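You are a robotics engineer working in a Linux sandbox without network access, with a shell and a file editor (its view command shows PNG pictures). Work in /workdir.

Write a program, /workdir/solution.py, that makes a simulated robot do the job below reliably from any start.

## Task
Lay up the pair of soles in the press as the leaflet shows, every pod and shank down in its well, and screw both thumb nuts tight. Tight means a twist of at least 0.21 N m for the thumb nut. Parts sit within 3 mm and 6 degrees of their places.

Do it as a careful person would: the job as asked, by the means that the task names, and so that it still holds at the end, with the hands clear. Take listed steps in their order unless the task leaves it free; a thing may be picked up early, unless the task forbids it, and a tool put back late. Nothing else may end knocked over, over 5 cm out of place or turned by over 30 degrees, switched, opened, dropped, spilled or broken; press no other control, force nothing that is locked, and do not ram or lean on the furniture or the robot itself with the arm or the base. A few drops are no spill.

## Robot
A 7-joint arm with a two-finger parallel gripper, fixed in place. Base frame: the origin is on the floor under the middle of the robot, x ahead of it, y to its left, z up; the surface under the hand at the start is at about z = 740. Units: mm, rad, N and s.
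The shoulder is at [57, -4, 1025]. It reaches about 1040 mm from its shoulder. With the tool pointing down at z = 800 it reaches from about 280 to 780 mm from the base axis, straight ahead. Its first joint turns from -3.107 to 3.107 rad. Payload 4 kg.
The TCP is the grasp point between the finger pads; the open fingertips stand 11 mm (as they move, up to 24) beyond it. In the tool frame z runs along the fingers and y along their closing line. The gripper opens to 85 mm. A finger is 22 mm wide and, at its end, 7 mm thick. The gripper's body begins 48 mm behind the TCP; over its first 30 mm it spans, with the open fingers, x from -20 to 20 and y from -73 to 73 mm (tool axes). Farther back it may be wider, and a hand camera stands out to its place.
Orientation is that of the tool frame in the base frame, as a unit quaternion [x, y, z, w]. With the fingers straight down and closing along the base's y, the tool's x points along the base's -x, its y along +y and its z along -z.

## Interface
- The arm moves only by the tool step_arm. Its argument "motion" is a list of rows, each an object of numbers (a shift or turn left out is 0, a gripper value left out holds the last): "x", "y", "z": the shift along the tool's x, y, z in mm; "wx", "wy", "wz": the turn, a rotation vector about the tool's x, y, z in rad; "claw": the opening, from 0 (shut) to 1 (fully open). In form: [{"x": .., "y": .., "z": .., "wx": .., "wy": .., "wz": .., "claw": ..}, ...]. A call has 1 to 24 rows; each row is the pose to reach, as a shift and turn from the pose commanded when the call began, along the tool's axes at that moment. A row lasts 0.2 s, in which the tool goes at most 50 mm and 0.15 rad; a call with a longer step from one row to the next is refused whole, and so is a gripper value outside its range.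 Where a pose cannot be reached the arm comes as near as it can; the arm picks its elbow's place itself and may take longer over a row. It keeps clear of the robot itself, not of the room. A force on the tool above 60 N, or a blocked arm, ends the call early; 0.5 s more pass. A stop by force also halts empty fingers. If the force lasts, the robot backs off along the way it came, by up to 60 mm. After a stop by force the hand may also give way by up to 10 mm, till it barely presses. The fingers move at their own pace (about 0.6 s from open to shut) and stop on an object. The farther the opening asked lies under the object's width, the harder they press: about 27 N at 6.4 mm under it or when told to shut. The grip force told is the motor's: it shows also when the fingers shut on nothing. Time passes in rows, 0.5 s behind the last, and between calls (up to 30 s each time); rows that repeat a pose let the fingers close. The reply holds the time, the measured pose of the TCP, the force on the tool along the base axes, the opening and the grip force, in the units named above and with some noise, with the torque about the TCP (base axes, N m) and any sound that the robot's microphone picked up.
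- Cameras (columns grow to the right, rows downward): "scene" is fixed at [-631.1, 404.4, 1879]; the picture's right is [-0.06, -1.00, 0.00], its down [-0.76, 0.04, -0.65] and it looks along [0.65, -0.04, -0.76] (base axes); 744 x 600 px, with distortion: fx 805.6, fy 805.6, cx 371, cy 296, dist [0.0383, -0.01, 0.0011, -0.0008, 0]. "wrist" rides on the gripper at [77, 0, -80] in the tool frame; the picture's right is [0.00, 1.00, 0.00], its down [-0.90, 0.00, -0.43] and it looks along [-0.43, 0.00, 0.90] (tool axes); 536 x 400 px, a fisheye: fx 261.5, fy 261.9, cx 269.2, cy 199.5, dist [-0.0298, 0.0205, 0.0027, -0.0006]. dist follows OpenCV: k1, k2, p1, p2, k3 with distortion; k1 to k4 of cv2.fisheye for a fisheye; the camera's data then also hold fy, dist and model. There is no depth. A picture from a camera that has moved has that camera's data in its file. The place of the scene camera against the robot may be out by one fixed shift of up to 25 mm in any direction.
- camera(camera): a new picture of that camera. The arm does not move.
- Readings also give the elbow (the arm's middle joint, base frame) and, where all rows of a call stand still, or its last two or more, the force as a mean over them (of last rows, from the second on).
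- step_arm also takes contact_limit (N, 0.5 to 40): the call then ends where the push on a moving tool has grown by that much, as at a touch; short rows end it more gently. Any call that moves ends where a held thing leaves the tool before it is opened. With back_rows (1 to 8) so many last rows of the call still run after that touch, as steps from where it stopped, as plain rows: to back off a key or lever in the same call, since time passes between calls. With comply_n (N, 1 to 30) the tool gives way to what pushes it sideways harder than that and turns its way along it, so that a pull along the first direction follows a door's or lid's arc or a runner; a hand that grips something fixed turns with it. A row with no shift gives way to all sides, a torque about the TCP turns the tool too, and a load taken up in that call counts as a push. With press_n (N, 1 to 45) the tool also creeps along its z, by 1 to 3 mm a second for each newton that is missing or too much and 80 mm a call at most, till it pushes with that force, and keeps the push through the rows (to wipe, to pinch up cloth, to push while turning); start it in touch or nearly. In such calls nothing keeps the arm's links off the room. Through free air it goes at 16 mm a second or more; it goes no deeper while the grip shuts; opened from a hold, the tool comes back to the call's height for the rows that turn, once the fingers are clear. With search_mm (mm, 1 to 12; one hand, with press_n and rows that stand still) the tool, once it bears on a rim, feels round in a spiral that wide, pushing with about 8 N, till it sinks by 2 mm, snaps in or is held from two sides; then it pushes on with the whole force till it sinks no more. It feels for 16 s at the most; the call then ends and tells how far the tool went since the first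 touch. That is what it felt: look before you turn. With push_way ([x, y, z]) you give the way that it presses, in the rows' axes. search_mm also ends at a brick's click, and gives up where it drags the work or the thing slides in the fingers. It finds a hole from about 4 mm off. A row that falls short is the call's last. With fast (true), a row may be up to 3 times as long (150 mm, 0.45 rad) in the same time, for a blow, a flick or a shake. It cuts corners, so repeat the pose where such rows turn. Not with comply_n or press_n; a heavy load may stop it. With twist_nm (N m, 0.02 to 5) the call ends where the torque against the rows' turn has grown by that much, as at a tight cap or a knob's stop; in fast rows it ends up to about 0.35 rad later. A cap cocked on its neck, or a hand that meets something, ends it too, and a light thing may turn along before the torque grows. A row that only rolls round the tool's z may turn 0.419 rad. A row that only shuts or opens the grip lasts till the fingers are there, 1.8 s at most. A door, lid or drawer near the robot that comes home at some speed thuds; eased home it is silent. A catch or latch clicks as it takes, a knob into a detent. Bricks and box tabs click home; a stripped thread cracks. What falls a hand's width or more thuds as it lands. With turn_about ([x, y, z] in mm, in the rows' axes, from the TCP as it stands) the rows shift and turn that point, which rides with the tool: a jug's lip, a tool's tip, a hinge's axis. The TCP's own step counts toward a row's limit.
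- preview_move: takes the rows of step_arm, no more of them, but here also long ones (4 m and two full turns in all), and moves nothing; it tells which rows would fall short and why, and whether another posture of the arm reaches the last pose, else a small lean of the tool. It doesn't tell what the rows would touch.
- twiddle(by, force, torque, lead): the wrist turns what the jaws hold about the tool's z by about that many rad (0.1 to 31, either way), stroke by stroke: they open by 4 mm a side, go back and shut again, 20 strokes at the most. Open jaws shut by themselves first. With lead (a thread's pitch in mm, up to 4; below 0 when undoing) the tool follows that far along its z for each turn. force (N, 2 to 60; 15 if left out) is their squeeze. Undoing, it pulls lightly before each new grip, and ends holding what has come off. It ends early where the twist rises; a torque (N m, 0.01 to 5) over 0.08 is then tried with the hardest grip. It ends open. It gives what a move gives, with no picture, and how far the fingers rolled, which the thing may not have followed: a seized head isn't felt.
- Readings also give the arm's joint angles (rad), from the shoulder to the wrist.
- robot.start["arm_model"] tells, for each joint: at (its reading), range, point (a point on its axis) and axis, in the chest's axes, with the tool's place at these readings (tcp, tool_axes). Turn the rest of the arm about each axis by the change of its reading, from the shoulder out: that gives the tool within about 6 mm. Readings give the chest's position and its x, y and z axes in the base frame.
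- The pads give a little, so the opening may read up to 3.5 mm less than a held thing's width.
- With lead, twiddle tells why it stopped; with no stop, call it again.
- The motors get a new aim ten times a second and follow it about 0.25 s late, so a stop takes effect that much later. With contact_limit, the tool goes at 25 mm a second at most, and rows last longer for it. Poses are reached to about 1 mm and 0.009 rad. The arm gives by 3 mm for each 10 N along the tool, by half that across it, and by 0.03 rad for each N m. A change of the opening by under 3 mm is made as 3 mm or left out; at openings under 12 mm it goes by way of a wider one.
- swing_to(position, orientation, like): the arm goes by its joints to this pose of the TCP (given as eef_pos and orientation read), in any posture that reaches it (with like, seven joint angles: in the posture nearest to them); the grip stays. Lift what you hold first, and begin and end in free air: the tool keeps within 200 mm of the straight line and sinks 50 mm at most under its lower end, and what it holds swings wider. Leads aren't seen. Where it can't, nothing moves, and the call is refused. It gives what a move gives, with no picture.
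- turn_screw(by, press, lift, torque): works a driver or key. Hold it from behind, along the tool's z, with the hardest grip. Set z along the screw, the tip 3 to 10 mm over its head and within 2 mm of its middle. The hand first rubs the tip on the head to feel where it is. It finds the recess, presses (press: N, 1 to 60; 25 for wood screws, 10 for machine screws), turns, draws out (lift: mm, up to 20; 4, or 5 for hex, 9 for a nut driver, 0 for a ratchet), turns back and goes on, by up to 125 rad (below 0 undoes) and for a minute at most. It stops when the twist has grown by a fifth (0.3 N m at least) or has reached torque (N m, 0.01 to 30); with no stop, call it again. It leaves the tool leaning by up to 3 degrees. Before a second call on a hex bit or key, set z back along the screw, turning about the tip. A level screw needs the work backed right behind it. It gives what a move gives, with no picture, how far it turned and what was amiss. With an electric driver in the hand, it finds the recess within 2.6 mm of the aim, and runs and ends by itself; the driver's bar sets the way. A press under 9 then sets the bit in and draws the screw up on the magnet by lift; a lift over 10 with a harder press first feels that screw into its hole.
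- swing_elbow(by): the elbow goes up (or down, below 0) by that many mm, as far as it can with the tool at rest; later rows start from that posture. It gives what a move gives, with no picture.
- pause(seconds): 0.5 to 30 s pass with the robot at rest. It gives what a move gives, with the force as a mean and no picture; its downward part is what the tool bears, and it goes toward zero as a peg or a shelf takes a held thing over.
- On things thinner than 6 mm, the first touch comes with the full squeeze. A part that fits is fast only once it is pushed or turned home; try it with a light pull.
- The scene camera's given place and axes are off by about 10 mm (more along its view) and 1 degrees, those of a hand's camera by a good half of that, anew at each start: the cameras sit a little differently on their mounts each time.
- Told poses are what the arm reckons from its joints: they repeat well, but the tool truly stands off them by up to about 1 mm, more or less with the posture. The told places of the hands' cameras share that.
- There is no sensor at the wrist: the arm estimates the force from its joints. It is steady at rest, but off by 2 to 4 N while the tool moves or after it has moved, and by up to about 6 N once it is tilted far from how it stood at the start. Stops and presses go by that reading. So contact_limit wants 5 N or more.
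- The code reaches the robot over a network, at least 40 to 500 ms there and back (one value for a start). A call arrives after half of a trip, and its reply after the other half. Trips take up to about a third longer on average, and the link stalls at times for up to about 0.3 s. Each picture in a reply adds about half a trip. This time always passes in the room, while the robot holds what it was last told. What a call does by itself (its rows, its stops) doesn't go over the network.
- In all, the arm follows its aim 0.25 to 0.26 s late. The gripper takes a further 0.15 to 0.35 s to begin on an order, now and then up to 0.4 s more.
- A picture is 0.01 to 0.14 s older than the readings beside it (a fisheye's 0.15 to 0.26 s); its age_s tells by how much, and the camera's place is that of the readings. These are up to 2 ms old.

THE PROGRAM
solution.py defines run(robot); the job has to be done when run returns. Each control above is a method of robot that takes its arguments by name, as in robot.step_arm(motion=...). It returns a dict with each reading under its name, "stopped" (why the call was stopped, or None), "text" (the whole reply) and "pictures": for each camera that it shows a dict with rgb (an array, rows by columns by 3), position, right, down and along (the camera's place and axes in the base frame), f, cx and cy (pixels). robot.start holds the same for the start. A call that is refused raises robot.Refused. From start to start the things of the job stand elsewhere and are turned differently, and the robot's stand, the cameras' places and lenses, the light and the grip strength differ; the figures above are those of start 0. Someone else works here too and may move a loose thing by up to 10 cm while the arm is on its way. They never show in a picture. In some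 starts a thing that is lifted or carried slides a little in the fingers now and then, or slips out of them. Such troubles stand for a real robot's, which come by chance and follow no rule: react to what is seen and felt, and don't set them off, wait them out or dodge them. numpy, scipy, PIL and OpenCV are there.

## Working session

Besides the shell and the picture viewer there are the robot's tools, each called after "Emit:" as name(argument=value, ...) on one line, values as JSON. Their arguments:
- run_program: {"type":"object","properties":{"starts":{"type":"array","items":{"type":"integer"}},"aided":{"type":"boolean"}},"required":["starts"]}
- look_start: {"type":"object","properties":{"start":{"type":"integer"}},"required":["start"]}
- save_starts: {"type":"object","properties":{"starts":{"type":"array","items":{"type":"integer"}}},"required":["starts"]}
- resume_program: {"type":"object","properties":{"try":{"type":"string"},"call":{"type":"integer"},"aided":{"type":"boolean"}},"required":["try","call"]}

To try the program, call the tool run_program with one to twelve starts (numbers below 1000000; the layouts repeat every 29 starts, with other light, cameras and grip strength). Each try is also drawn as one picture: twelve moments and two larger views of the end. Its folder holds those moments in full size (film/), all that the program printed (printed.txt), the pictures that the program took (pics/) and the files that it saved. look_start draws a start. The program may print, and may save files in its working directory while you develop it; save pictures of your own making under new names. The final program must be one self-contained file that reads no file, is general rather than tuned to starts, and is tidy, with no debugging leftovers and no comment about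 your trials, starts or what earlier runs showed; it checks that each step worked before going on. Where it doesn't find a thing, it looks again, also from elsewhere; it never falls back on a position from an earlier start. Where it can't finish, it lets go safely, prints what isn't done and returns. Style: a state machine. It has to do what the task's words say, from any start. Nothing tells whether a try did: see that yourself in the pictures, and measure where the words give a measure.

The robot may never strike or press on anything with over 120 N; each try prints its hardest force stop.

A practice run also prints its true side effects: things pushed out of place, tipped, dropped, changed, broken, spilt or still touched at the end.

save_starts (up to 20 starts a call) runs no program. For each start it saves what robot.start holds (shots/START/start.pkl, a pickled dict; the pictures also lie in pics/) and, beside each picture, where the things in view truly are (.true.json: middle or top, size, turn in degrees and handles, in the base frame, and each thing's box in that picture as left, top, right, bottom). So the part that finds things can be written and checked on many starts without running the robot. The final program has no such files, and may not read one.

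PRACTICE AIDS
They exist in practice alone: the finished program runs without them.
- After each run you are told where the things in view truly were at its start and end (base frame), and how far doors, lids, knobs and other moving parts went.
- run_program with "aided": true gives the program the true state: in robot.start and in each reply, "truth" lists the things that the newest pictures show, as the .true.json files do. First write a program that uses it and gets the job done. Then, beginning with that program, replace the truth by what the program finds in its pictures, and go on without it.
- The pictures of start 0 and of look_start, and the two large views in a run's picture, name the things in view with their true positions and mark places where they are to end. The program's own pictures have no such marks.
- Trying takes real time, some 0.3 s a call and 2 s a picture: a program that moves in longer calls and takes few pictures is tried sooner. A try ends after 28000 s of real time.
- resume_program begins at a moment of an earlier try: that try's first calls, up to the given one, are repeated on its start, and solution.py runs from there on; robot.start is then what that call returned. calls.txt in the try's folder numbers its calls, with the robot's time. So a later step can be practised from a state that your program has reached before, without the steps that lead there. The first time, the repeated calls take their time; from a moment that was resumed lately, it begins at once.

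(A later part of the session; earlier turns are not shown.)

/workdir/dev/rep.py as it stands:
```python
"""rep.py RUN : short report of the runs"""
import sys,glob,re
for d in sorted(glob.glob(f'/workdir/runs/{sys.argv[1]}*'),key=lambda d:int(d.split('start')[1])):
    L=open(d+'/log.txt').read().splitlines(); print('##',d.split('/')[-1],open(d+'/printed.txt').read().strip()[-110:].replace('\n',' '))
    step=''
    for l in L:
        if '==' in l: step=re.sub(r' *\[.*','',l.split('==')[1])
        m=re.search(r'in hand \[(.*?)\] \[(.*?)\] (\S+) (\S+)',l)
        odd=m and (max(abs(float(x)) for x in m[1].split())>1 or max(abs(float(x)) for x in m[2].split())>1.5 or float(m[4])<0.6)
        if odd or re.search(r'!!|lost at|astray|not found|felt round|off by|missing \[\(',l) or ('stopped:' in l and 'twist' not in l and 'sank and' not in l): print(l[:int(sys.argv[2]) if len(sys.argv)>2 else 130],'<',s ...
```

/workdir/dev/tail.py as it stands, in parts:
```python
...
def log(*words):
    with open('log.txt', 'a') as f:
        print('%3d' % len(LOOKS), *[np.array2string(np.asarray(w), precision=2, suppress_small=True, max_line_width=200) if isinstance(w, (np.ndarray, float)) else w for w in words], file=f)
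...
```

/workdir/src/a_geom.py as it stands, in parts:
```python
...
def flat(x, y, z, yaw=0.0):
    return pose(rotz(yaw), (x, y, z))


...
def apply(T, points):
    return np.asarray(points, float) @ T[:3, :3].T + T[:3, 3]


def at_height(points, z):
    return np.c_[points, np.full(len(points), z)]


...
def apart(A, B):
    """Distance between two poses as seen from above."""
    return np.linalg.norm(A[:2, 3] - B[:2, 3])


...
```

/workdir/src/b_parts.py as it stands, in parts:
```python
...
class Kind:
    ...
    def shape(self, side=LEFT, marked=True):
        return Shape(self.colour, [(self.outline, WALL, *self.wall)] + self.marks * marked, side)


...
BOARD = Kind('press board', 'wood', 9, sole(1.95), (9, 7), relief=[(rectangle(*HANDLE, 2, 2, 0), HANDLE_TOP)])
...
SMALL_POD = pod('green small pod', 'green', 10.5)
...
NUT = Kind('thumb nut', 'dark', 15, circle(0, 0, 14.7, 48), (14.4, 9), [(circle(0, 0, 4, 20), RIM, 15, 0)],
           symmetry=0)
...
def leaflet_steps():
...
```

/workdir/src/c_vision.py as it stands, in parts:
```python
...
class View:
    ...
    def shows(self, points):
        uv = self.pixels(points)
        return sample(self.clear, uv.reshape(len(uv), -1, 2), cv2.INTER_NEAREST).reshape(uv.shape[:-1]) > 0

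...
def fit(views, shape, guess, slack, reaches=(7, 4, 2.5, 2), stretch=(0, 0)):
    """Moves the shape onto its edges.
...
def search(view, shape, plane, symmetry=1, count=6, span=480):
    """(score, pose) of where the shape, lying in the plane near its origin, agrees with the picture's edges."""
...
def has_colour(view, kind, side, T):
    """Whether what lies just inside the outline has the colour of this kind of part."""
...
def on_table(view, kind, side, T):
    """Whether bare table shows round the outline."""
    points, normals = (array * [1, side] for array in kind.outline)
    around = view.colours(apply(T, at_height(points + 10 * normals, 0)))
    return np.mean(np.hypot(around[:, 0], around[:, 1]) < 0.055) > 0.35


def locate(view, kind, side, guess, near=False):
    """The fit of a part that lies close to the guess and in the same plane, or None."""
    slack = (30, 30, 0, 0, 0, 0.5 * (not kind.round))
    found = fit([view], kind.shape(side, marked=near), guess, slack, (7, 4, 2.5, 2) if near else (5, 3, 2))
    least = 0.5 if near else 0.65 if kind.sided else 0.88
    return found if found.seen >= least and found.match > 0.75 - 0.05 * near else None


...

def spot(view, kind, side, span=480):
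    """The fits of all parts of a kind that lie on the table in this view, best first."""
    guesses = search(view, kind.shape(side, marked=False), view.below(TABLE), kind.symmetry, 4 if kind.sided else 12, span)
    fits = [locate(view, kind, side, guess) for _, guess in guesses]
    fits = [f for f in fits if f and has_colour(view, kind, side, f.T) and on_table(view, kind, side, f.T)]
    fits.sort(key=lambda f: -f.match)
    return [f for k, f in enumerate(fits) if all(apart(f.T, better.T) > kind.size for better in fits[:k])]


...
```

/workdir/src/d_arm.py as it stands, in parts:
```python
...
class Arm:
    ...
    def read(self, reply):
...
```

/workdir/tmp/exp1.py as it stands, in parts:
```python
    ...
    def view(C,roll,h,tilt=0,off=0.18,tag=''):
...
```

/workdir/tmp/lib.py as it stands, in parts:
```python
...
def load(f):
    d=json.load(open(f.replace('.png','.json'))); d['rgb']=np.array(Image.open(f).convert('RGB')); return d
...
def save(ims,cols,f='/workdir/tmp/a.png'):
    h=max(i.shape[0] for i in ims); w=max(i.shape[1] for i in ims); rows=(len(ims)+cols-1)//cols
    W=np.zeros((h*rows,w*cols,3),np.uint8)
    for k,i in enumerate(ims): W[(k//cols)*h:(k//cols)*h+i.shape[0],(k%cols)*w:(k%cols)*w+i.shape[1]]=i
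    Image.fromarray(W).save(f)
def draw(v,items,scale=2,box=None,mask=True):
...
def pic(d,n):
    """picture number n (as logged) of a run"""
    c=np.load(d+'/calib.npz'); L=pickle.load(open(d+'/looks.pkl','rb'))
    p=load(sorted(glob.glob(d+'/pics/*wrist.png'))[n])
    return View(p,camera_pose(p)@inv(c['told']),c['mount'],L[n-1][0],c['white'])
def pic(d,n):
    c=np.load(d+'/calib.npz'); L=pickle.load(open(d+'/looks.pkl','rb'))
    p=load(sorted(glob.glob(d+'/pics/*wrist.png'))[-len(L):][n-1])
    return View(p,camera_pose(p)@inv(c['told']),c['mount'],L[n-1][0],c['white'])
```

Emit:
run_program(starts=[0,1,4,5])

```text
start 0: the program ran to its end; ended at 848 s after 416 calls; force stops 0; side effects: sole pod2 left is still touched; picture: runs/021_start0/film.png
truly, at the start (base frame, mm): left outsole middle [288.0, 581.0, 744.0], turned -45.0 degrees; left midsole middle [662.0, 228.0, 748.0], turned -45.0 degrees; left press board middle [141.0, 810.0, 752.0], turned -40.0 degrees; yellow heel pod middle [34.0, 524.0, 745.0], turned -134.0 degrees; red ball pod middle [132.0, 456.0, 745.0], turned 34.0 degrees; green small pod middle [-90.0, 656.0, 745.0], turned 18.0 degrees; green small pod middle [7.0, 583.0, 745.0], turned -65.0 degrees; white arch shank middle [41.0, 631.0, 745.0], turned -162.0 degrees; right outsole middle [599.0, 312.0, 744.0], turned -47.0 degrees; right midsole middle [241.0, 705.0, 748.0], turned -60.0 degrees; right press board middle [776.0, 159.0, 752.0], turned -35.0 degrees; yellow heel pod middle [425.0, 153.0, 745.0], turned 95.0 degrees; red ball pod middle [579.0, 36.0, 745.0], turned -38.0 degrees; green small pod middle [489.0, 132.0, 745.0], turned 27.0 degrees; green small pod middle [508.0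, 87.0, 745.0], turned -53.0 degrees; white arch shank middle [729.0, -28.0, 745.0], turned -9.0 degrees
truly, at the end (base frame, mm): left outsole middle [391.0, 462.0, 756.0], turned -44.0 degrees; left midsole middle [391.0, 461.0, 768.0], turned -45.0 degrees; left press board middle [141.0, 810.0, 752.0], turned -40.0 degrees; yellow heel pod middle [419.0, 330.0, 772.0], turned 61.0 degrees; red ball pod middle [437.0, 483.0, 772.0], turned -24.0 degrees; green small pod middle [454.0, 511.0, 790.0], turned -179.0 degrees; green small pod middle [455.0, 515.0, 772.0], turned -95.0 degrees; white arch shank middle [379.0, 456.0, 772.0], turned 135.0 degrees; right outsole middle [469.0, 384.0, 756.0], turned -44.0 degrees; right midsole middle [469.0, 384.0, 768.0], turned -44.0 degrees; right press board middle [776.0, 159.0, 752.0], turned -35.0 degrees; yellow heel pod middle [340.0, 410.0, 772.0], turned 170.0 degrees; red ball pod middle [491.0, 429.0, 772.0], turned 41.0 degrees; green small pod middle [408.0, 505.0, 772.0], turned 11.0 degrees; green small pod middle [513.0, 401.0, 772.0], turned 22.0 degrees; white arch shank middle [465.0, 371.0, 772.0], turned -44.0 degrees
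Stopped, as the arm fell short. Not done: green small pod (left), green small pod (right), press board (left), press board (right), bar, thumb nut (left), thumb nut (right), tightening the nuts.

start 1: the program ran to its end; ended at 5177 s after 743 calls; force stops 0; side effects: none; picture: runs/021_start1/film.png
truly, at the start (base frame, mm): left outsole middle [293.0, 565.0, 744.0], turned -43.0 degrees; left midsole middle [660.0, 202.0, 748.0], turned -46.0 degrees; left press board middle [68.0, 756.0, 752.0], turned -162.0 degrees; yellow heel pod middle [117.0, 460.0, 745.0], turned -50.0 degrees; red ball pod middle [123.0, 390.0, 745.0], turned 39.0 degrees; green small pod middle [58.0, 482.0, 745.0], turned 93.0 degrees; green small pod middle [4.0, 518.0, 745.0], turned 111.0 degrees; white arch shank middle [85.0, 522.0, 745.0], turned 47.0 degrees; right outsole middle [581.0, 287.0, 744.0], turned -54.0 degrees; right midsole middle [213.0, 637.0, 748.0], turned -44.0 degrees; right press board middle [755.0, 52.0, 752.0], turned -148.0 degrees; yellow heel pod middle [476.0, 132.0, 745.0], turned 126.0 degrees; red ball pod middle [597.0, 62.0, 745.0], turned 142.0 degrees; green small pod middle [694.0, -76.0, 745.0], turned 93.0 degrees; green small pod middle [533.0, 50.0, 745.0], turned -110.0 degrees; white arch shank middle [598.0, -38.0, 745.0], turned -51.0 degrees
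truly, at the end (base frame, mm): left outsole middle [392.0, 463.0, 756.0], turned -45.0 degrees; left midsole middle [392.0, 462.0, 768.0], turned -45.0 degrees; left press board middle [393.0, 462.0, 789.0], turned -45.0 degrees; right outsole middle [469.0, 386.0, 756.0], turned -45.0 degrees; right midsole middle [469.0, 385.0, 768.0], turned -45.0 degrees; right press board middle [470.0, 385.0, 789.0], turned -45.0 degrees; red clamp bar middle [424.0, 418.0, 807.0], turned 135.0 degrees; thumb nut middle [341.0, 502.0, 819.0], turned 71.0 degrees; thumb nut middle [509.0, 334.0, 819.0], turned 80.0 degrees; leaflet middle [635.0, 607.0, 873.0], turned -48.0 degrees
Stopped, as the nuts do not come tight. Not done: tightening the nuts.

start 4: the program ran to its end; ended at 1156 s after 404 calls; force stops 0; side effects: none; picture: runs/021_start4/film.png
truly, at the start (base frame, mm): left outsole middle [498.0, 346.0, 744.0], turned -87.0 degrees; left midsole middle [616.0, -203.0, 748.0], turned -74.0 degrees; left press board middle [598.0, 634.0, 752.0], turned 68.0 degrees; yellow heel pod middle [383.0, 656.0, 745.0], turned -171.0 degrees; red ball pod middle [429.0, 590.0, 745.0], turned 19.0 degrees; green small pod middle [321.0, 145.0, 745.0], turned -93.0 degrees; green small pod middle [345.0, 349.0, 745.0], turned -87.0 degrees; white arch shank middle [367.0, 494.0, 745.0], turned -3.0 degrees; right outsole middle [556.0, -69.0, 744.0], turned -89.0 degrees; right midsole middle [504.0, 482.0, 748.0], turned -96.0 degrees; right press board middle [516.0, -397.0, 752.0], turned 136.0 degrees; yellow heel pod middle [342.0, -108.0, 745.0], turned -79.0 degrees; red ball pod middle [349.0, -314.0, 745.0], turned 73.0 degrees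; green small pod middle [416.0, 36.0, 745.0], turned -73.0 degrees; green small pod middle [409.0, -253.0, 745.0], turned -89.0 degrees; white arch shank middle [392.0, -181.0, 745.0], turned -63.0 degrees
truly, at the end (base frame, mm): left outsole middle [554.0, 200.0, 756.0], turned -90.0 degrees; left midsole middle [555.0, 199.0, 768.0], turned -90.0 degrees; left press board middle [555.0, 199.0, 789.0], turned -90.0 degrees; right outsole middle [554.0, 90.0, 756.0], turned -89.0 degrees; right midsole middle [555.0, 89.0, 768.0], turned -90.0 degrees; right press board middle [555.0, 89.0, 789.0], turned -90.0 degrees; red clamp bar middle [546.0, 145.0, 807.0], turned -90.0 degrees; thumb nut middle [546.0, 26.0, 819.0], turned -160.0 degrees; thumb nut middle [546.0, 264.0, 819.0], turned -27.0 degrees; leaflet middle [830.0, 118.0, 873.0], turned -92.0 degrees
Done: the soles are laid up and both nuts are tight.

start 5: the program ran to its end; ended at 990 s after 437 calls; force stops 0; side effects: none; picture: runs/021_start5/film.png
truly, at the start (base frame, mm): left outsole middle [546.0, 363.0, 744.0], turned -90.0 degrees; left midsole middle [556.0, -179.0, 748.0], turned -90.0 degrees; left press board middle [641.0, 642.0, 752.0], turned -1.0 degrees; yellow heel pod middle [373.0, 326.0, 745.0], turned 96.0 degrees; red ball pod middle [490.0, 536.0, 745.0], turned 0.0 degrees; green small pod middle [321.0, 519.0, 745.0], turned -79.0 degrees; green small pod middle [389.0, 691.0, 745.0], turned -137.0 degrees; white arch shank middle [443.0, 595.0, 745.0], turned -21.0 degrees; right outsole middle [562.0, -64.0, 744.0], turned -88.0 degrees; right midsole middle [587.0, 462.0, 748.0], turned -89.0 degrees; right press board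 middle [680.0, -286.0, 752.0], turned -84.0 degrees; yellow heel pod middle [363.0, -275.0, 745.0], turned 35.0 degrees; red ball pod middle [505.0, -365.0, 745.0], turned -132.0 degrees; green small pod middle [398.0, -111.0, 745.0], turned -151.0 degrees; green small pod middle [388.0, -389.0, 745.0], turned 138.0 degrees; white arch shank middle [364.0, -158.0, 745.0], turned 79.0 degrees
truly, at the end (base frame, mm): left outsole middle [555.0, 200.0, 756.0], turned -90.0 degrees; left midsole middle [555.0, 201.0, 768.0], turned -90.0 degrees; left press board middle [554.0, 201.0, 789.0], turned -90.0 degrees; right outsole middle [555.0, 90.0, 756.0], turned -90.0 degrees; right midsole middle [555.0, 90.0, 768.0], turned -90.0 degrees; right press board middle [554.0, 90.0, 789.0], turned -90.0 degrees; red clamp bar middle [547.0, 145.0, 807.0], turned -90.0 degrees; thumb nut middle [546.0, 264.0, 820.0], turned 128.0 degrees; thumb nut middle [307.0, -34.0, 747.0], turned 61.0 degrees
Stopped, as the part is not to be seen. Not done: thumb nut (right), tightening the nuts.
```

```bash
cd /workdir; python dev/rep.py 021; grep -h twiddle runs/021*/log.txt | head -30
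```

```text
## 021_start0 ight), press board (left), press board (right), bar, thumb nut (left), thumb nut (right), tightening the nuts.
 26    in hand [-2.52 -1.   -1.26] [-0.04  3.62 -1.55] 0.77 0.98 <  midsole (left)
 76    in hand [1.29 0.02 1.47] [-0.01  3.42 -0.  ] 0.82 0.9 <  green small pod (left)
 77 !! setback in check the part does not show in its place <  green small pod (left)
 83    in hand [-0.15 -0.05 -0.02] [-0.   -0.32  0.  ] 0.85 0.56 <  green small pod (left)
 84    in hand [-0.09 -0.14  0.  ] [0.   0.03 0.  ] 0.85 0.48 <  green small pod (left)
 84 !! setback in align the part does not show in the fingers <  green small pod (left)
 89    in hand [-0.08  0.16  0.02] [-0.   0.2  0. ] 0.85 0.58 <  green small pod (left)
 90    in hand [-0.09 -0.14 -0.02] [ 0.   -0.14 -0.  ] 0.85 0.58 <  green small pod (left)
 90    felt round [-4.75 -7.09  9.96 -0.3  -0.44 -0.08] <  green small pod (left)
 90    off by [-2.43 -3.02  6.92  0.   -0.01 -0.  ] 01, -0.14] <  green small pod (left)
 90 !! setback in seat the arm fell short <  green small pod (left)
 96    felt round [-2.21 -0.42  9.95  0.17 -1.26  0.61] <  green small pod (left)
 97    in hand [-0.11 -0.3   0.01] [ 0.01 -0.04  0.  ] 0.83 0.45 <  green small pod (left)
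 97 !! setback in align the part does not show in the fingers <  green small pod (left)
102    in hand [6.69 0.48 1.04] [ 0.08 -3.37 -0.  ] 0.87 0.68 <  green small pod (left)
103    in hand [-0.12 -0.13  0.  ] [ 0.01 -0.04 -0.  ] 0.87 0.48 <  green small pod (left)
103 !! setback in align the part does not show in the fingers <  green small pod (left)
104    in hand [-6.14 -0.49 -0.08] [-0.31  2.13 -0.  ] 0.82 1. <  green small pod (left)
108    in hand [-0.15  0.07 -0.02] [ 0.   -0.19  0.  ] 0.85 0.52 <  green small pod (left)
109    in hand [ 0.26 -0.16 -0.  ] [0.01 0.11 0.  ] 0.83 0.49 <  green small pod (left)
109 !! setback in align the part does not show in the fingers <  green small pod (left)
113    stopped: stopped in row 9: the held thing left the tool; the commanded pose is now the measured one force [ 0.7  0.6 -2. ]  <  green small pod (left)
113    off by [-110.7  -458.87    3.41   -0.01   -0.     -0.7 ]  <  green small pod (left)
113    stopped: stopped in row 9: the held thing left the tool; the commanded pose is now the measured one force [ 0.7  0.6 -2. ]  <  green small pod (left)
113 !! setback in carry stopped in row 9: the held thing left the tool; the commanded pose is now the measured one <  green small pod (left)
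113    lost at [-134.2  467.1   44.    -0.3   -0.    54. ] 13.5 <  green small pod (left)
119    in hand [ 0.07  0.   -0.01] [ 0.   -0.23 -0.  ] 0.83 0.56 <  green small pod (left)
119    felt round [ -5.5  -11.18   9.69   0.    -0.22   0.14] <  green small pod (left)
119    off by [-0.39 -0.87  7.12  0.   -0.01 -0.  ] 4, -0.12] <  green small pod (left)
119 !! setback in seat the arm fell short <  green small pod (left)
125    felt round [-1.63  2.28  9.46  0.29 -0.67  1.64] <  green small pod (left)
125    off by [-3.62  1.62  6.11 -0.   -0.01  0.  ] 1, -0.02] <  green small pod (left)
125 !! setback in seat the arm fell short <  green small pod (left)
## 021_start1 Stopped, as the nuts do not come tight. Not done: tightening the nuts.
 19 !! setback in pick the part is not under the hand <  outsole (right)
 79    in hand [ 1.35 -0.03  1.29] [-0.02  4.04  0.  ] 0.83 0.95 <  green small pod (left)
 84    in hand [ 0.93 -0.51  0.82] [-0.05  3.64 -0.  ] 0.83 0.83 <  green small pod (right)
122 !! setback in tighten the nuts do not come tight <  thumb nut (right)
130 !! setback in tighten the nuts do not come tight <  thumb nut (right)
138 !! setback in tighten the nuts do not come tight <  thumb nut (right)
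146 !! setback in tighten the nuts do not come tight <  thumb nut (right)
154 !! setback in tighten the nuts do not come tight <  thumb nut (right)
162 !! setback in tighten the nuts do not come tight <  thumb nut (right)
170 !! setback in tighten the nuts do not come tight <  thumb nut (right)
178 !! setback in tighten the nuts do not come tight <  thumb nut (right)
186 !! setback in tighten the nuts do not come tight <  thumb nut (right)
## 021_start4 Done: the soles are laid up and both nuts are tight.
 70    in hand [1.22 0.66 0.03] [ 0.   -0.16 -0.  ] 0.85 0.96 <  green small pod (left)
 99 !! setback in seek the part is not to be seen <  press board (left)
110    in hand [ 0.18  0.11 -0.48] [-0.   -2.38 -0.27] 0.65 1. <  bar
120    felt round [-0.28  0.5   7.02  0.19  0.17  0.19] <  thumb nut (right)
## 021_start5 Stopped, as the part is not to be seen. Not done: thumb nut (right), tightening the nuts.
 70    in hand [-0.34 -0.3   0.01] [ 0.   -0.13  0.  ] 0.82 0.42 <  green small pod (left)
 71    in hand [ 0.46 -1.14 -0.03] [ 0.02 -0.34 -0.  ] 0.83 0.91 <  green small pod (left)
 81    in hand [1.02 0.03 1.17] [-0.    4.34 -0.  ] 0.83 0.77 <  green small pod (left)
 90    in hand [ 0.13  0.01 -0.  ] [ 0.   -0.53 -0.  ] 0.85 0.57 <  green small pod (right)
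114    felt round [-0.29 -0.31  6.96  0.2  -1.6  -0.49] <  thumb nut (left)
116 !! setback in seek the part is not to be seen <  thumb nut (right)
119 !! setback in seek the part is not to be seen <  thumb nut (right)
121 !! setback in seek the part is not to be seen <  thumb nut (right)
124    astray at [-248.6 -177.6  -11.2    5.7    8.6    0.4] 0.85 0.89 <  thumb nut (right)
125 !! setback in seek the part is not to be seen <  thumb nut (right)
129 !! setback in seek the part is not to be seen <  thumb nut (right)
133 !! setback in seek the part is not to be seen <  thumb nut (right)
136 !! setback in seek the part is not to be seen <  thumb nut (right)
138 !! setback in seek the part is not to be seen <  thumb nut (right)
141    not found <  thumb nut (right)
144 !! setback in seek the part is not to be seen <  thumb nut (right)
108    twiddle 20 0.06 15.88 6 None 44.4
108    twiddle 18.3 0.06 12.57 5 None 44.4
108    twiddle 5.73 0.06 5.72 5 None 44.4
113    twiddle 20 0.06 15.71 6 None 45.2
113    twiddle 18.47 0.06 12.57 5 None 45.2
113    twiddle 5.91 0.06 5.9 5 None 45.2
115    twiddle 12 0.06 3.53 4 None 44.4
116    twiddle 12 0.35 3.68 4 None 44.4
117    twiddle 12 0.35 9.29 8 None 44.4
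118    twiddle 12 0.35 3.98 4 None 44.4
119    twiddle 12 0.35 4.1 4 None 44.4
120    twiddle 12 0.35 4. 4 None 45.6
121    twiddle 12 0.35 10.94 8 None 44.8
122    twiddle 12 0.35 8.48 7 None 45.2
123    twiddle 12 0.06 0. 2 None 44.8
124    twiddle 12 0.35 3.73 4 None 45.2
125    twiddle 12 0.35 12.01 6 None 44.4
126    twiddle 12 0.35 12.01 7 None 45.6
127    twiddle 12 0.35 9.44 8 None 44.8
128    twiddle 12 0.35 8.24 8 None 44.4
129    twiddle 12 0.35 6.46 5 None 45.2
130    twiddle 12 0.35 11.94 8 None 44.4
131    twiddle 12 0.06 0. 2 None 44.8
132    twiddle 12 0.35 10.42 6 None 45.2
133    twiddle 12 0.35 3.32 4 None 44.4
134    twiddle 12 0.35 11.54 7 None 44.4
135    twiddle 12 0.35 10.26 6 None 45.2
136    twiddle 12 0.35 12.01 5 None 44.
137    twiddle 12 0.35 12.01 5 None 44.4
138    twiddle 12 0.35 12.01 6 None 44.
```

```bash
cd /workdir; for d in runs/021*; do echo $d; ls -l --time-style=+%H:%M:%S $d | awk '{print $6,$7}' | tr '\n' ' '; echo; ls -l --time-style=+%H:%M:%S $d/pics | awk '{print $6}' | sort | sed -n '2p;$p' | tr '\n' ' '; echo; done; grep -E "twiddle|stopped" runs/021_start4/log.txt | cut -c1-120| tail -20; tail -32 runs/021_start4/calls.txt | tr '\n' ';'; sed -n '/^ 7[2-7] /p' runs/021_start0/log.txt | cut -c1-150;  sed -n '/^ 90 /,/!!/p' runs/021_start0/log.txt | cut -c1-200
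```

```text
runs/021_start0
  00:07:33 calib.npz 00:00:00 calls.txt 00:17:35 film 00:00:00 film.png 00:17:05 log.txt 00:17:05 looks.pkl 00:16:37 pics 00:17:05 printed.txt 00:17:05 snaps.pkl 00:07:15 solution.py 
00:00:00 00:00:00 
runs/021_start1
  00:07:35 calib.npz 00:00:00 calls.txt 02:23:00 film 00:00:00 film.png 02:20:06 log.txt 02:20:06 looks.pkl 02:17:47 pics 02:20:06 printed.txt 02:20:06 snaps.pkl 00:07:16 solution.py 
00:00:00 00:00:00 
runs/021_start4
  00:07:34 calib.npz 00:00:00 calls.txt 00:21:09 film 00:00:00 film.png 00:20:37 log.txt 00:20:40 looks.pkl 00:20:40 pics 00:20:40 printed.txt 00:20:40 snaps.pkl 00:07:16 solution.py 
00:00:00 00:00:00 
runs/021_start5
  00:07:32 calib.npz 00:00:00 calls.txt 00:18:57 film 00:00:00 film.png 00:18:22 log.txt 00:18:22 looks.pkl 00:18:22 pics 00:18:22 printed.txt 00:18:22 snaps.pkl 00:07:16 solution.py 
00:00:00 00:00:00 
115    twiddle 20 0.06 15.88 6 None 44.
115    twiddle 18.3 0.06 12.57 5 None 44.
115    twiddle 5.73 0.06 5.72 3 None 44.
120    stopped: stopped in row 2: it sank and bears again, or is held from two sides; the commanded pose is now the meas
120    twiddle 20 0.06 16.06 6 None 44.8
120    twiddle 18.12 0.06 12.57 5 None 44.8
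120    twiddle 5.56 0.06 5.55 3 None 44.8
122    stopped: the twist at the wrist rose to the torque asked for force [ 1.9  0.8 -1.2] z 841.9
122    twiddle 12 0.06 3.02 3 None 44.
123    stopped: the twist at the wrist rose to the torque asked for force [ 0.  -1.  -0.2] z 841.6
123    twiddle 12 0.35 3.98 4 None 44.
124    stopped: the twist at the wrist rose to the torque asked for force [ 1.1 -0.2  0.6] z 842.5
124    twiddle 12 0.35 0.3 2 None 44.
373 881.7 s step_arm;374 881.9 s camera;375 888.0 s step_arm;376 889.4 s step_arm;377 889.6 s camera;378 891.5 s step_arm;379 893.4 s step_arm;380 895.9 s step_arm;381 965.4 s twiddle;382 1027.8 s twiddle;383 1059.8 s twiddle;384 1061.5 s step_arm;385 1061.7 s camera;386 1067.5 s step_arm;387 1068.7 s step_arm;388 1068.9 s camera;389 1071.3 s step_arm;390 1091.3 s twiddle;391 1093.0 s step_arm;392 1098.7 s step_arm;393 1099.8 s step_arm;394 1100.1 s camera;395 1102.5 s step_arm;396 1131.1 s twiddle;397 1132.8 s step_arm;398 1135.8 s step_arm;399 1136.1 s camera;400 1138.5 s step_arm;401 1151.2 s twiddle;402 1152.9 s step_arm;403 1155.8 s step_arm;404 1156.0 s camera; 72    lies [-0.62  0.14  0.  ] 1. 0.57
 72 == green small pod (left) [-187.5  411.9  -12.     0.     0.   -44.7] r 585.44
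 75    shut 20.8 moved [ 0.26 -1.2   0.  ] 0.83 0.77 [0.27 0.03] J [ 1.02 -0.52]
 75    goal cost 0.04 15.
 76    in hand [1.29 0.02 1.47] [-0.01  3.42 -0.  ] 0.82 0.9
 76    midsole [-0.3 54.6  0.1] [ 0.7 54.7 -0.4] 0.3 0.85
 76    seat 7.94 [0.25 0.6  7.94 0.21 0.18 0.13] [1.7 0.9 0. ]
 76    tamp -0.44
 77    lies [-1.64  0.05  0.  ] 1. 0.54
 77 !! setback in check the part does not show in its place
 90    in hand [-0.09 -0.14 -0.02] [ 0.   -0.14 -0.  ] 0.85 0.58
 90    midsole [-0.2 54.8 -0.4] [-0.  54.7 -0.3] 0.3 0.77
 90    seat 9.75 [ 0.02 -0.59  9.75  0.08  0.    0.02] [-0.6  1.  -1.2]
 90    felt round [-4.75 -7.09  9.96 -0.3  -0.44 -0.08]
 90    off by [-2.43 -3.02  6.92  0.   -0.01 -0.  ] 01, -0.14]
finger_gap: 20.5
gripper_force: 26.4
joint angles: [0.691, 1.077, -0.56, 0.967, 0.518, 1.218, -0.138]
elbow: [347.9, 230.0, 1227.1]
joints allow a turn about the tool's z of: [3.491, -3.491]
chest position: [0.1, 0.0, 1024.8]
chest axes: [[1.0, 0.0, 0.0], [0.0, 1.0, 0.0], [0.0, 0.0, 1.0]]
 90 !! setback in seat the arm fell short
 90    set down at [-199.6  517.9  -12.     0.     0.   -44.7]
 91    in hand [ 0.07 -0.06  0.01] [-0.    0.02 -0.  ] 0.85 0.94
 91 == green small pod (left) [-199.6  517.9  -12.     0.     0.   -44.7] r 663.87
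 94    shut 20.8 moved [-0.3 -0.2  0. ] 0.85 0.8 [ 0.19 -1.14] J [ 1.23 -0.22]
 94    goal cost 0.04 15.
 95    in hand [ 0.08  0.11 -0.03] [-0.   -0.41 -0.  ] 0.83 0.66
 95    midsole [-0.  54.7 -0.3] [ 1.1 55.3 -0.9] 0.32 0.88
 95    seat 10.06 [ 0.45 -0.11 10.06 -0.15  0.1   0.12] [-0.5 -0.5  0.2]
 96    in hand [-0.13 -0.   -0.01] [-0.   -0.52  0.  ] 0.85 0.63
 96    midsole [ 1.1 55.3 -0.9] [ 1.5 55.4 -1.1] 0.31 0.81
 96    seat 10.04 [ 0.49  0.22 10.04  0.08  0.24 -0.15] [0.7 0.2 0.5]
 96    stopped: stopped in row 2: it sank and bears again, or is held from two sides; the commanded pose is now the measured one force [0.5 1.  0.4] z 804.9
 96    felt round [-2.21 -0.42  9.95  0.17 -1.26  0.61]
 97    in hand [-0.11 -0.3   0.01] [ 0.01 -0.04  0.  ] 0.83 0.45
 97 !! setback in align the part does not show in the fingers
```

```bash
cd /workdir; cat > tmp/t1.py <<'E'
exec(open('tmp/lib.py').read())
ims=[]
for d,n in (('runs/021_start0',76),('runs/021_start0',77),('runs/021_start0',72),('runs/021_start5',70),('runs/021_start1',79),('runs/021_start5',123)):
    v=pic(d,n)
    im=draw(v,[],2,None,False)
    ims.append(im[130:530,330:770] if n!=123 else cv2.resize(im,(536,400))[:,48:488])
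save(ims,3)
E
python tmp/t1.py
```

```text
(no output)
```

View /workdir/tmp/a.png

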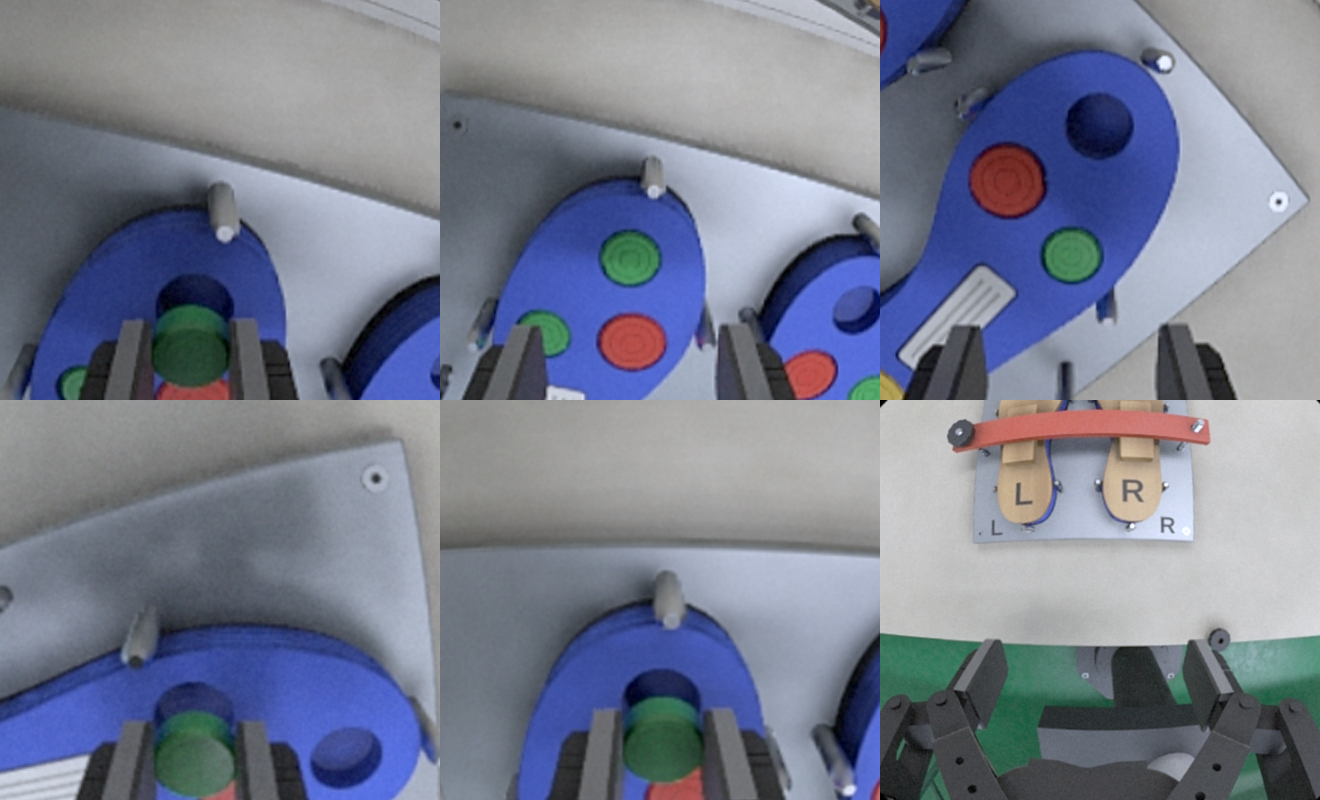

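```bash
cd /workdir; sed -n '/^ 9[5-9] /p' runs/021_start4/log.txt | cut -c1-150; grep -E "nut" runs/021_start5/log.txt | head -12 | cut -c1-150; cat > tmp/t1.py <<'E'
exec(open('tmp/lib.py').read())
ims=[]
import re
l=[l for l in open('runs/021_start4/log.txt') if '== press board (left)' in l][1]; x=[float(t) for t in re.search(r'\[(.*?)\]',l)[1].split()]
for d,n,k,T in (('runs/021_start4',99,BOARD,flat(*x[:3],np.radians(x[5]))),('runs/021_start5',116,NUT,flat(-248,-178,-12)),('runs/021_start5',125,NUT,flat(-248,-178,-12))):
    c=np.load(d+'/calib.npz'); v=pic(d,n); T=c['press']@T
    f=fit([v],k.shape(),T,(30,30,0,0,0,.5*(not k.round))); print(f.seen,f.match,apart(f.T,T),has_colour(v,k,1,f.T))
    ims.append(draw(v,[(k.shape(),f.T)],1))
save(ims,3)
E
python tmp/t1.py
```

```text
 97    shut 34. moved [-0.31  0.83 -0.19] 0.62 0.96 [-0.1  -0.85] J [ 1.25 -1.44]
 97    goal cost 1.57 0.
 98    in hand [ 0.14  0.22 -0.14] [-0.01 -0.03  0.02] 0.62 0.97
 98    seat 0.08 [ 0.6   0.75  0.08  0.24 -0.32  0.12] [0.7 1.7 0.7]
 99    lies [ 1.83 -0.75 -0.2 ] 0.8 0.89
 99 !! setback in seek the part is not to be seen
110 == thumb nut (left) [-122.   362.8  -12.     0.     0.    -0.2] r 628.93
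115 == thumb nut (right) [-248.2 -178.4  -12.     0.     0.    -0.2] r 249.11
116    missed thumb nut [-248.2 -178.4  -12.     0.     0.    -0.2]
118 == thumb nut (right) [-248.2 -178.4  -12.     0.     0.    -0.2] r 249.11
119    missed thumb nut [-248.2 -178.4  -12.     0.     0.    -0.2]
120 == thumb nut (right) [-247.5 -178.1  -12.     0.     0.    -0.2] r 249.81
121    missed thumb nut [-247.5 -178.1  -12.     0.     0.    -0.2]
124 == thumb nut (right) [-248.6 -177.6  -11.2    5.7    8.6    0.4] r 248.67
125    missed thumb nut [-248.6 -177.6  -11.2    5.7    8.6    0.4]
128 == thumb nut (right) [-247.9 -178.2  -12.     0.     0.    -0.2] r 249.41
129    missed thumb nut [-247.9 -178.2  -12.     0.     0.    -0.2]
132 == thumb nut (right) [-247.8 -178.5  -12.     0.     0.    -0.2] r 249.53
0.45 0.0 0.0 False
1.0 0.6764705882352942 0.6297335242736956 True
1.0 0.75 0.7904206096645341 True
```

View /workdir/tmp/a.png

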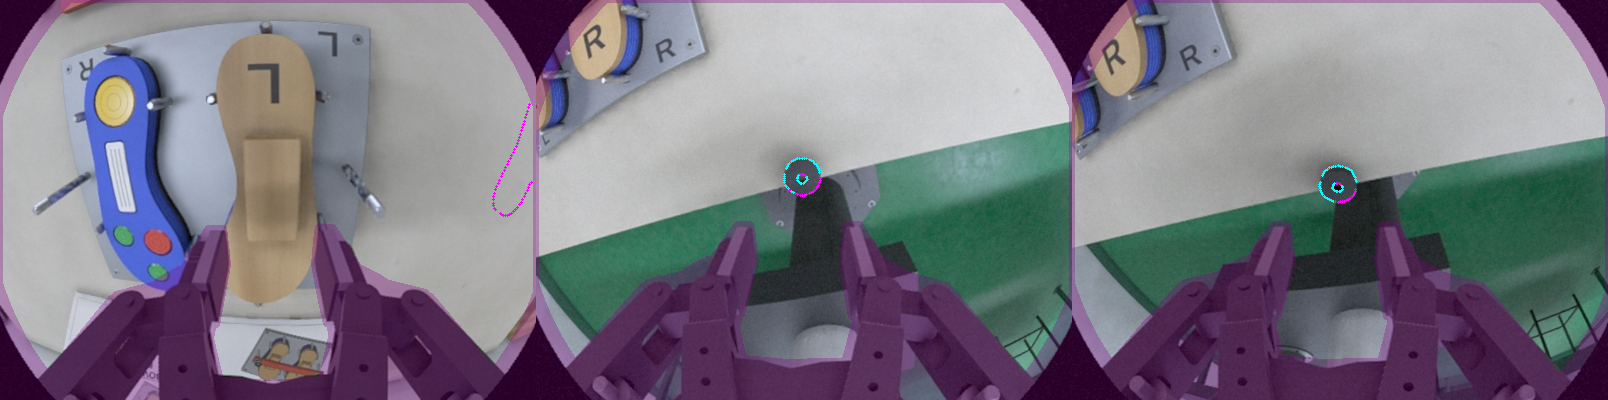

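```bash
cd /workdir; cat > dev/ed.py <<'E'
def sub(f, *pairs):
    f='/workdir/'+f; s=open(f).read()
    for a,b in zip(pairs[::2],pairs[1::2]):
        assert s.count(a)==1, (s.count(a), a)
        s=s.replace(a,b)
    open(f,'w').write(s)
def block(f, start, end, new):
    f='/workdir/'+f; s=open(f).read(); a=s.index(start); b=s.index(end,a+1) if end else len(s)
    open(f,'w').write(s[:a]+new+s[b:])
E
python - <<'E'
from dev.ed import *
block('src/c_vision.py','def locate(','def spot(view','''def locate(view, kind, side, guess, marked=False, reaches=(5, 3, 2)):
    """The fit of a part that lies close to the guess and in the same plane."""
    return fit([view], kind.shape(side, marked), guess, (30, 30, 0, 0, 0, 0.5 * (not kind.round)), reaches)


def confirm(view, part):
    """The fit of a part that still lies where it was seen, or None."""
    found = locate(view, part.kind, part.side, part.T, True, (7, 4, 2.5, 2))
    least = 0.45 if part.kind.round and has_colour(view, part.kind, part.side, found.T) else 0.7
    return found if found.seen > 0.5 and found.match > least and apart(found.T, part.T) < 8 else None


def fills_well(view, kind, place):
    """Whether the midsole's blue is covered all over the middle of a well."""
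    colours = view.colours(apply(place, at_height(np.vstack([kind.outline[0] * share for share in (0.3, 0.65)]), 10)))
    return np.mean(colours[:, 1] - colours[:, 0] < 0.5 * (1 + (kind is SMALL_POD)) - 0.15) > 0.9


''')
sub('src/c_vision.py',"""    fits = [f for f in fits if f and has_colour(view, kind, side, f.T) and on_table(view, kind, side, f.T)]
""","""    fits = [f for f in fits if f.seen >= (0.65 if kind.sided else 0.88) and f.match > 0.75
            and has_colour(view, kind, side, f.T) and on_table(view, kind, side, f.T)]
""")
E
cat > tmp/t1.py <<'E'
exec(open('tmp/lib.py').read())
import re
steps=leaflet_steps()
out={}
for d in sorted(glob.glob('runs/021*')):
    c=np.load(d+'/calib.npz'); ns=[int(l.split()[0]) for l in open(d+'/log.txt') if ' lies ' in l]
    for i,n in enumerate(ns[:14]):
        if i<3: continue
        v=pic(d,n)
        for j in range(4,14):
            if d.endswith('0') and i>12: continue
            k=steps[j].kind; P=c['press']@steps[j].place
            pts=apply(P,at_height(np.vstack([k.outline[0]*s for s in (.3,.65)]),10))
            if v.shows(pts).all():
                col=v.colours(pts); out.setdefault((k.name,j<=i),[]).append(np.r_[np.percentile(col[:,1],[10,90]),np.median(col[:,0])])
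for k,x in sorted(out.items()): x=np.array(x); print(k,len(x),'b10 min',x[:,0].min(),'b90 max',x[:,1].max(),np.percentile(x[:,:2].mean(1),[2,50,98]))
E
python tmp/t1.py
```

```text
('green small pod', False) 121 b10 min 0.7886099219322205 b90 max 1.598426628112793 [0.845 0.978 1.147]
('green small pod', True) 32 b10 min -0.6754338026046753 b90 max -0.08875673189759256 [-0.626 -0.584 -0.184]
('red ball pod', False) 39 b10 min 0.8257565855979919 b90 max 1.3446815729141235 [0.874 0.936 1.056]
('red ball pod', True) 38 b10 min -0.18285631388425827 b90 max 0.10111664608120918 [-0.133 -0.076  0.083]
('shank', False) 12 b10 min 0.8748974204063416 b90 max 1.482408082485199 [0.954 0.996 1.162]
('shank', True) 52 b10 min 0.05780225284397602 b90 max 0.14576841443777083 [0.065 0.079 0.104]
('yellow heel pod', False) 20 b10 min 0.8527864575386047 b90 max 1.287263810634613 [0.927 1.007 1.084]
('yellow heel pod', True) 32 b10 min -2.3429980516433715 b90 max -0.1915923148393631 [-2.134 -0.746 -0.273]
```

```bash
cd /workdir; ls; wc -l src/*.py dev/*.py; cat build.py; cat dev/tail.py; cat dev/rep.py; cat dev/ed.py
```

```text
build.py
dev
old
pics
runs
shots
snaps.py
solution.py
src
start0
tmp
   96 src/a_geom.py
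  167 src/b_parts.py
  372 src/c_vision.py
  156 src/d_arm.py
  186 src/e_plan.py
  468 src/f_job.py
    9 dev/ed.py
   10 dev/rep.py
   43 dev/tail.py
   24 dev/x1.py
   13 dev/x2.py
 1544 total
"""build.py final | build.py [stop=N] [from=RUN:CALL[:state]] [extra=file]"""
import sys,glob,pickle,base64,re,subprocess
src=''.join(open(f).read() for f in sorted(glob.glob('/workdir/src/*.py')))
o=dict(a.split('=') for a in sys.argv[1:] if '=' in a)
if 'final' in sys.argv:
    out=''.join(l for l in src.splitlines(True) if '#DEV' not in l)
    out=re.sub(r'\n\n\n+(    )',r'\n\n\1',out); out=re.sub(r'\n{4,}','\n\n\n',out)
else:
    out=src+open('/workdir/dev/tail.py').read()+f"STOP = {o.get('stop',99)}\n"
    if 'from' in o:
        run,call,*st=o['from'].split(':'); S=pickle.load(open(glob.glob(f'/workdir/runs/{run}*')[0]+'/snaps.pkl','rb'))
        out+=f"RESUME = ({call}, {base64.b64encode(S[int(call)][2])!r}, {(st or [None])[0]!r})\n"
    else: out+="RESUME = None\n"
    if 'extra' in o: out+=open(o['extra']).read()
open('/workdir/solution.py','w').write(out)
subprocess.run([sys.executable,'-c','import solution'],cwd='/workdir')


# ---- development harness
import pickle, io, base64
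LOOKS, SNAPS, CALLS = [], {}, [0]
def log(*words):
    with open('log.txt', 'a') as f:
        print('%3d' % len(LOOKS), *[np.array2string(np.asarray(w), precision=2, suppress_small=True, max_line_width=200) if isinstance(w, (np.ndarray, float)) else w for w in words], file=f)
class _Counted:
    def __init__(s, robot): s._r = robot; s.start = robot.start; s.Refused = robot.Refused
    def __getattr__(s, name):
        f = getattr(s._r, name)
        def call(**kw):
            CALLS[0] += 1
            return f(**kw)
        return call
class _P(pickle.Pickler):
    def persistent_id(s, o):
        if isinstance(o, Kind): return 'K' + o.name
        if isinstance(o, _Counted): return 'robot'
        if isinstance(o, type) and globals().get(o.__name__) is o: return 'C' + o.__name__
        if getattr(o, '__self__', None).__class__ is Job: return 'M' + o.__name__
def snapshot(job, state):
    f = io.BytesIO(); _P(f).dump((job.__dict__, state.__name__))
    SNAPS.setdefault(CALLS[0], (state.__name__, str(job.todo[0]) if job.todo else '', f.getvalue()))
def run(robot):
    robot = _Counted(robot)
    try:
        if RESUME is None:
            return Job(robot).work()
        job = Job.__new__(Job)
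        class _U(pickle.Unpickler):
            def persistent_load(s, k):
                if k[0] == 'M': return getattr(job, k[1:])
                return robot if k == 'robot' else globals()[k[1:]] if k[0] == 'C' else next(x for x in STOCK if x.name == k[1:])
        CALLS[0] = RESUME[0]
        d, name = _U(io.BytesIO(base64.b64decode(RESUME[1]))).load()
        job.__dict__.update(FRESH); job.__dict__.update(d)
        np.savez('calib.npz', mount=job.mount, told=job.told_mount, press=job.press, white=job.white)
        job.work(getattr(job, RESUME[2] or name))
    finally:
        pickle.dump(LOOKS, open('looks.pkl', 'wb')); pickle.dump(SNAPS, open('snaps.pkl', 'wb'))
FRESH = {}
"""rep.py RUN : short report of the runs"""
import sys,glob,re
for d in sorted(glob.glob(f'/workdir/runs/{sys.argv[1]}*'),key=lambda d:int(d.split('start')[1])):
    L=open(d+'/log.txt').read().splitlines(); print('##',d.split('/')[-1],open(d+'/printed.txt').read().strip()[-110:].replace('\n',' '))
    step=''
    for l in L:
        if '==' in l: step=re.sub(r' *\[.*','',l.split('==')[1])
        m=re.search(r'in hand \[(.*?)\] \[(.*?)\] (\S+) (\S+)',l)
        odd=m and (max(abs(float(x)) for x in m[1].split())>1 or max(abs(float(x)) for x in m[2].split())>1.5 or float(m[4])<0.6)
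        if odd or re.search(r'!!|lost at|astray|not found|felt round|off by|missing \[\(',l) or ('stopped:' in l and 'twist' not in l and 'sank and' not in l): print(l[:int(sys.argv[2]) if len(sys.argv)>2 else 130],'<',step)
def sub(f, *pairs):
    f='/workdir/'+f; s=open(f).read()
    for a,b in zip(pairs[::2],pairs[1::2]):
        assert s.count(a)==1, (s.count(a), a)
        s=s.replace(a,b)
    open(f,'w').write(s)
def block(f, start, end, new):
    f='/workdir/'+f; s=open(f).read(); a=s.index(start); b=s.index(end,a+1) if end else len(s)
    open(f,'w').write(s[:a]+new+s[b:])
```

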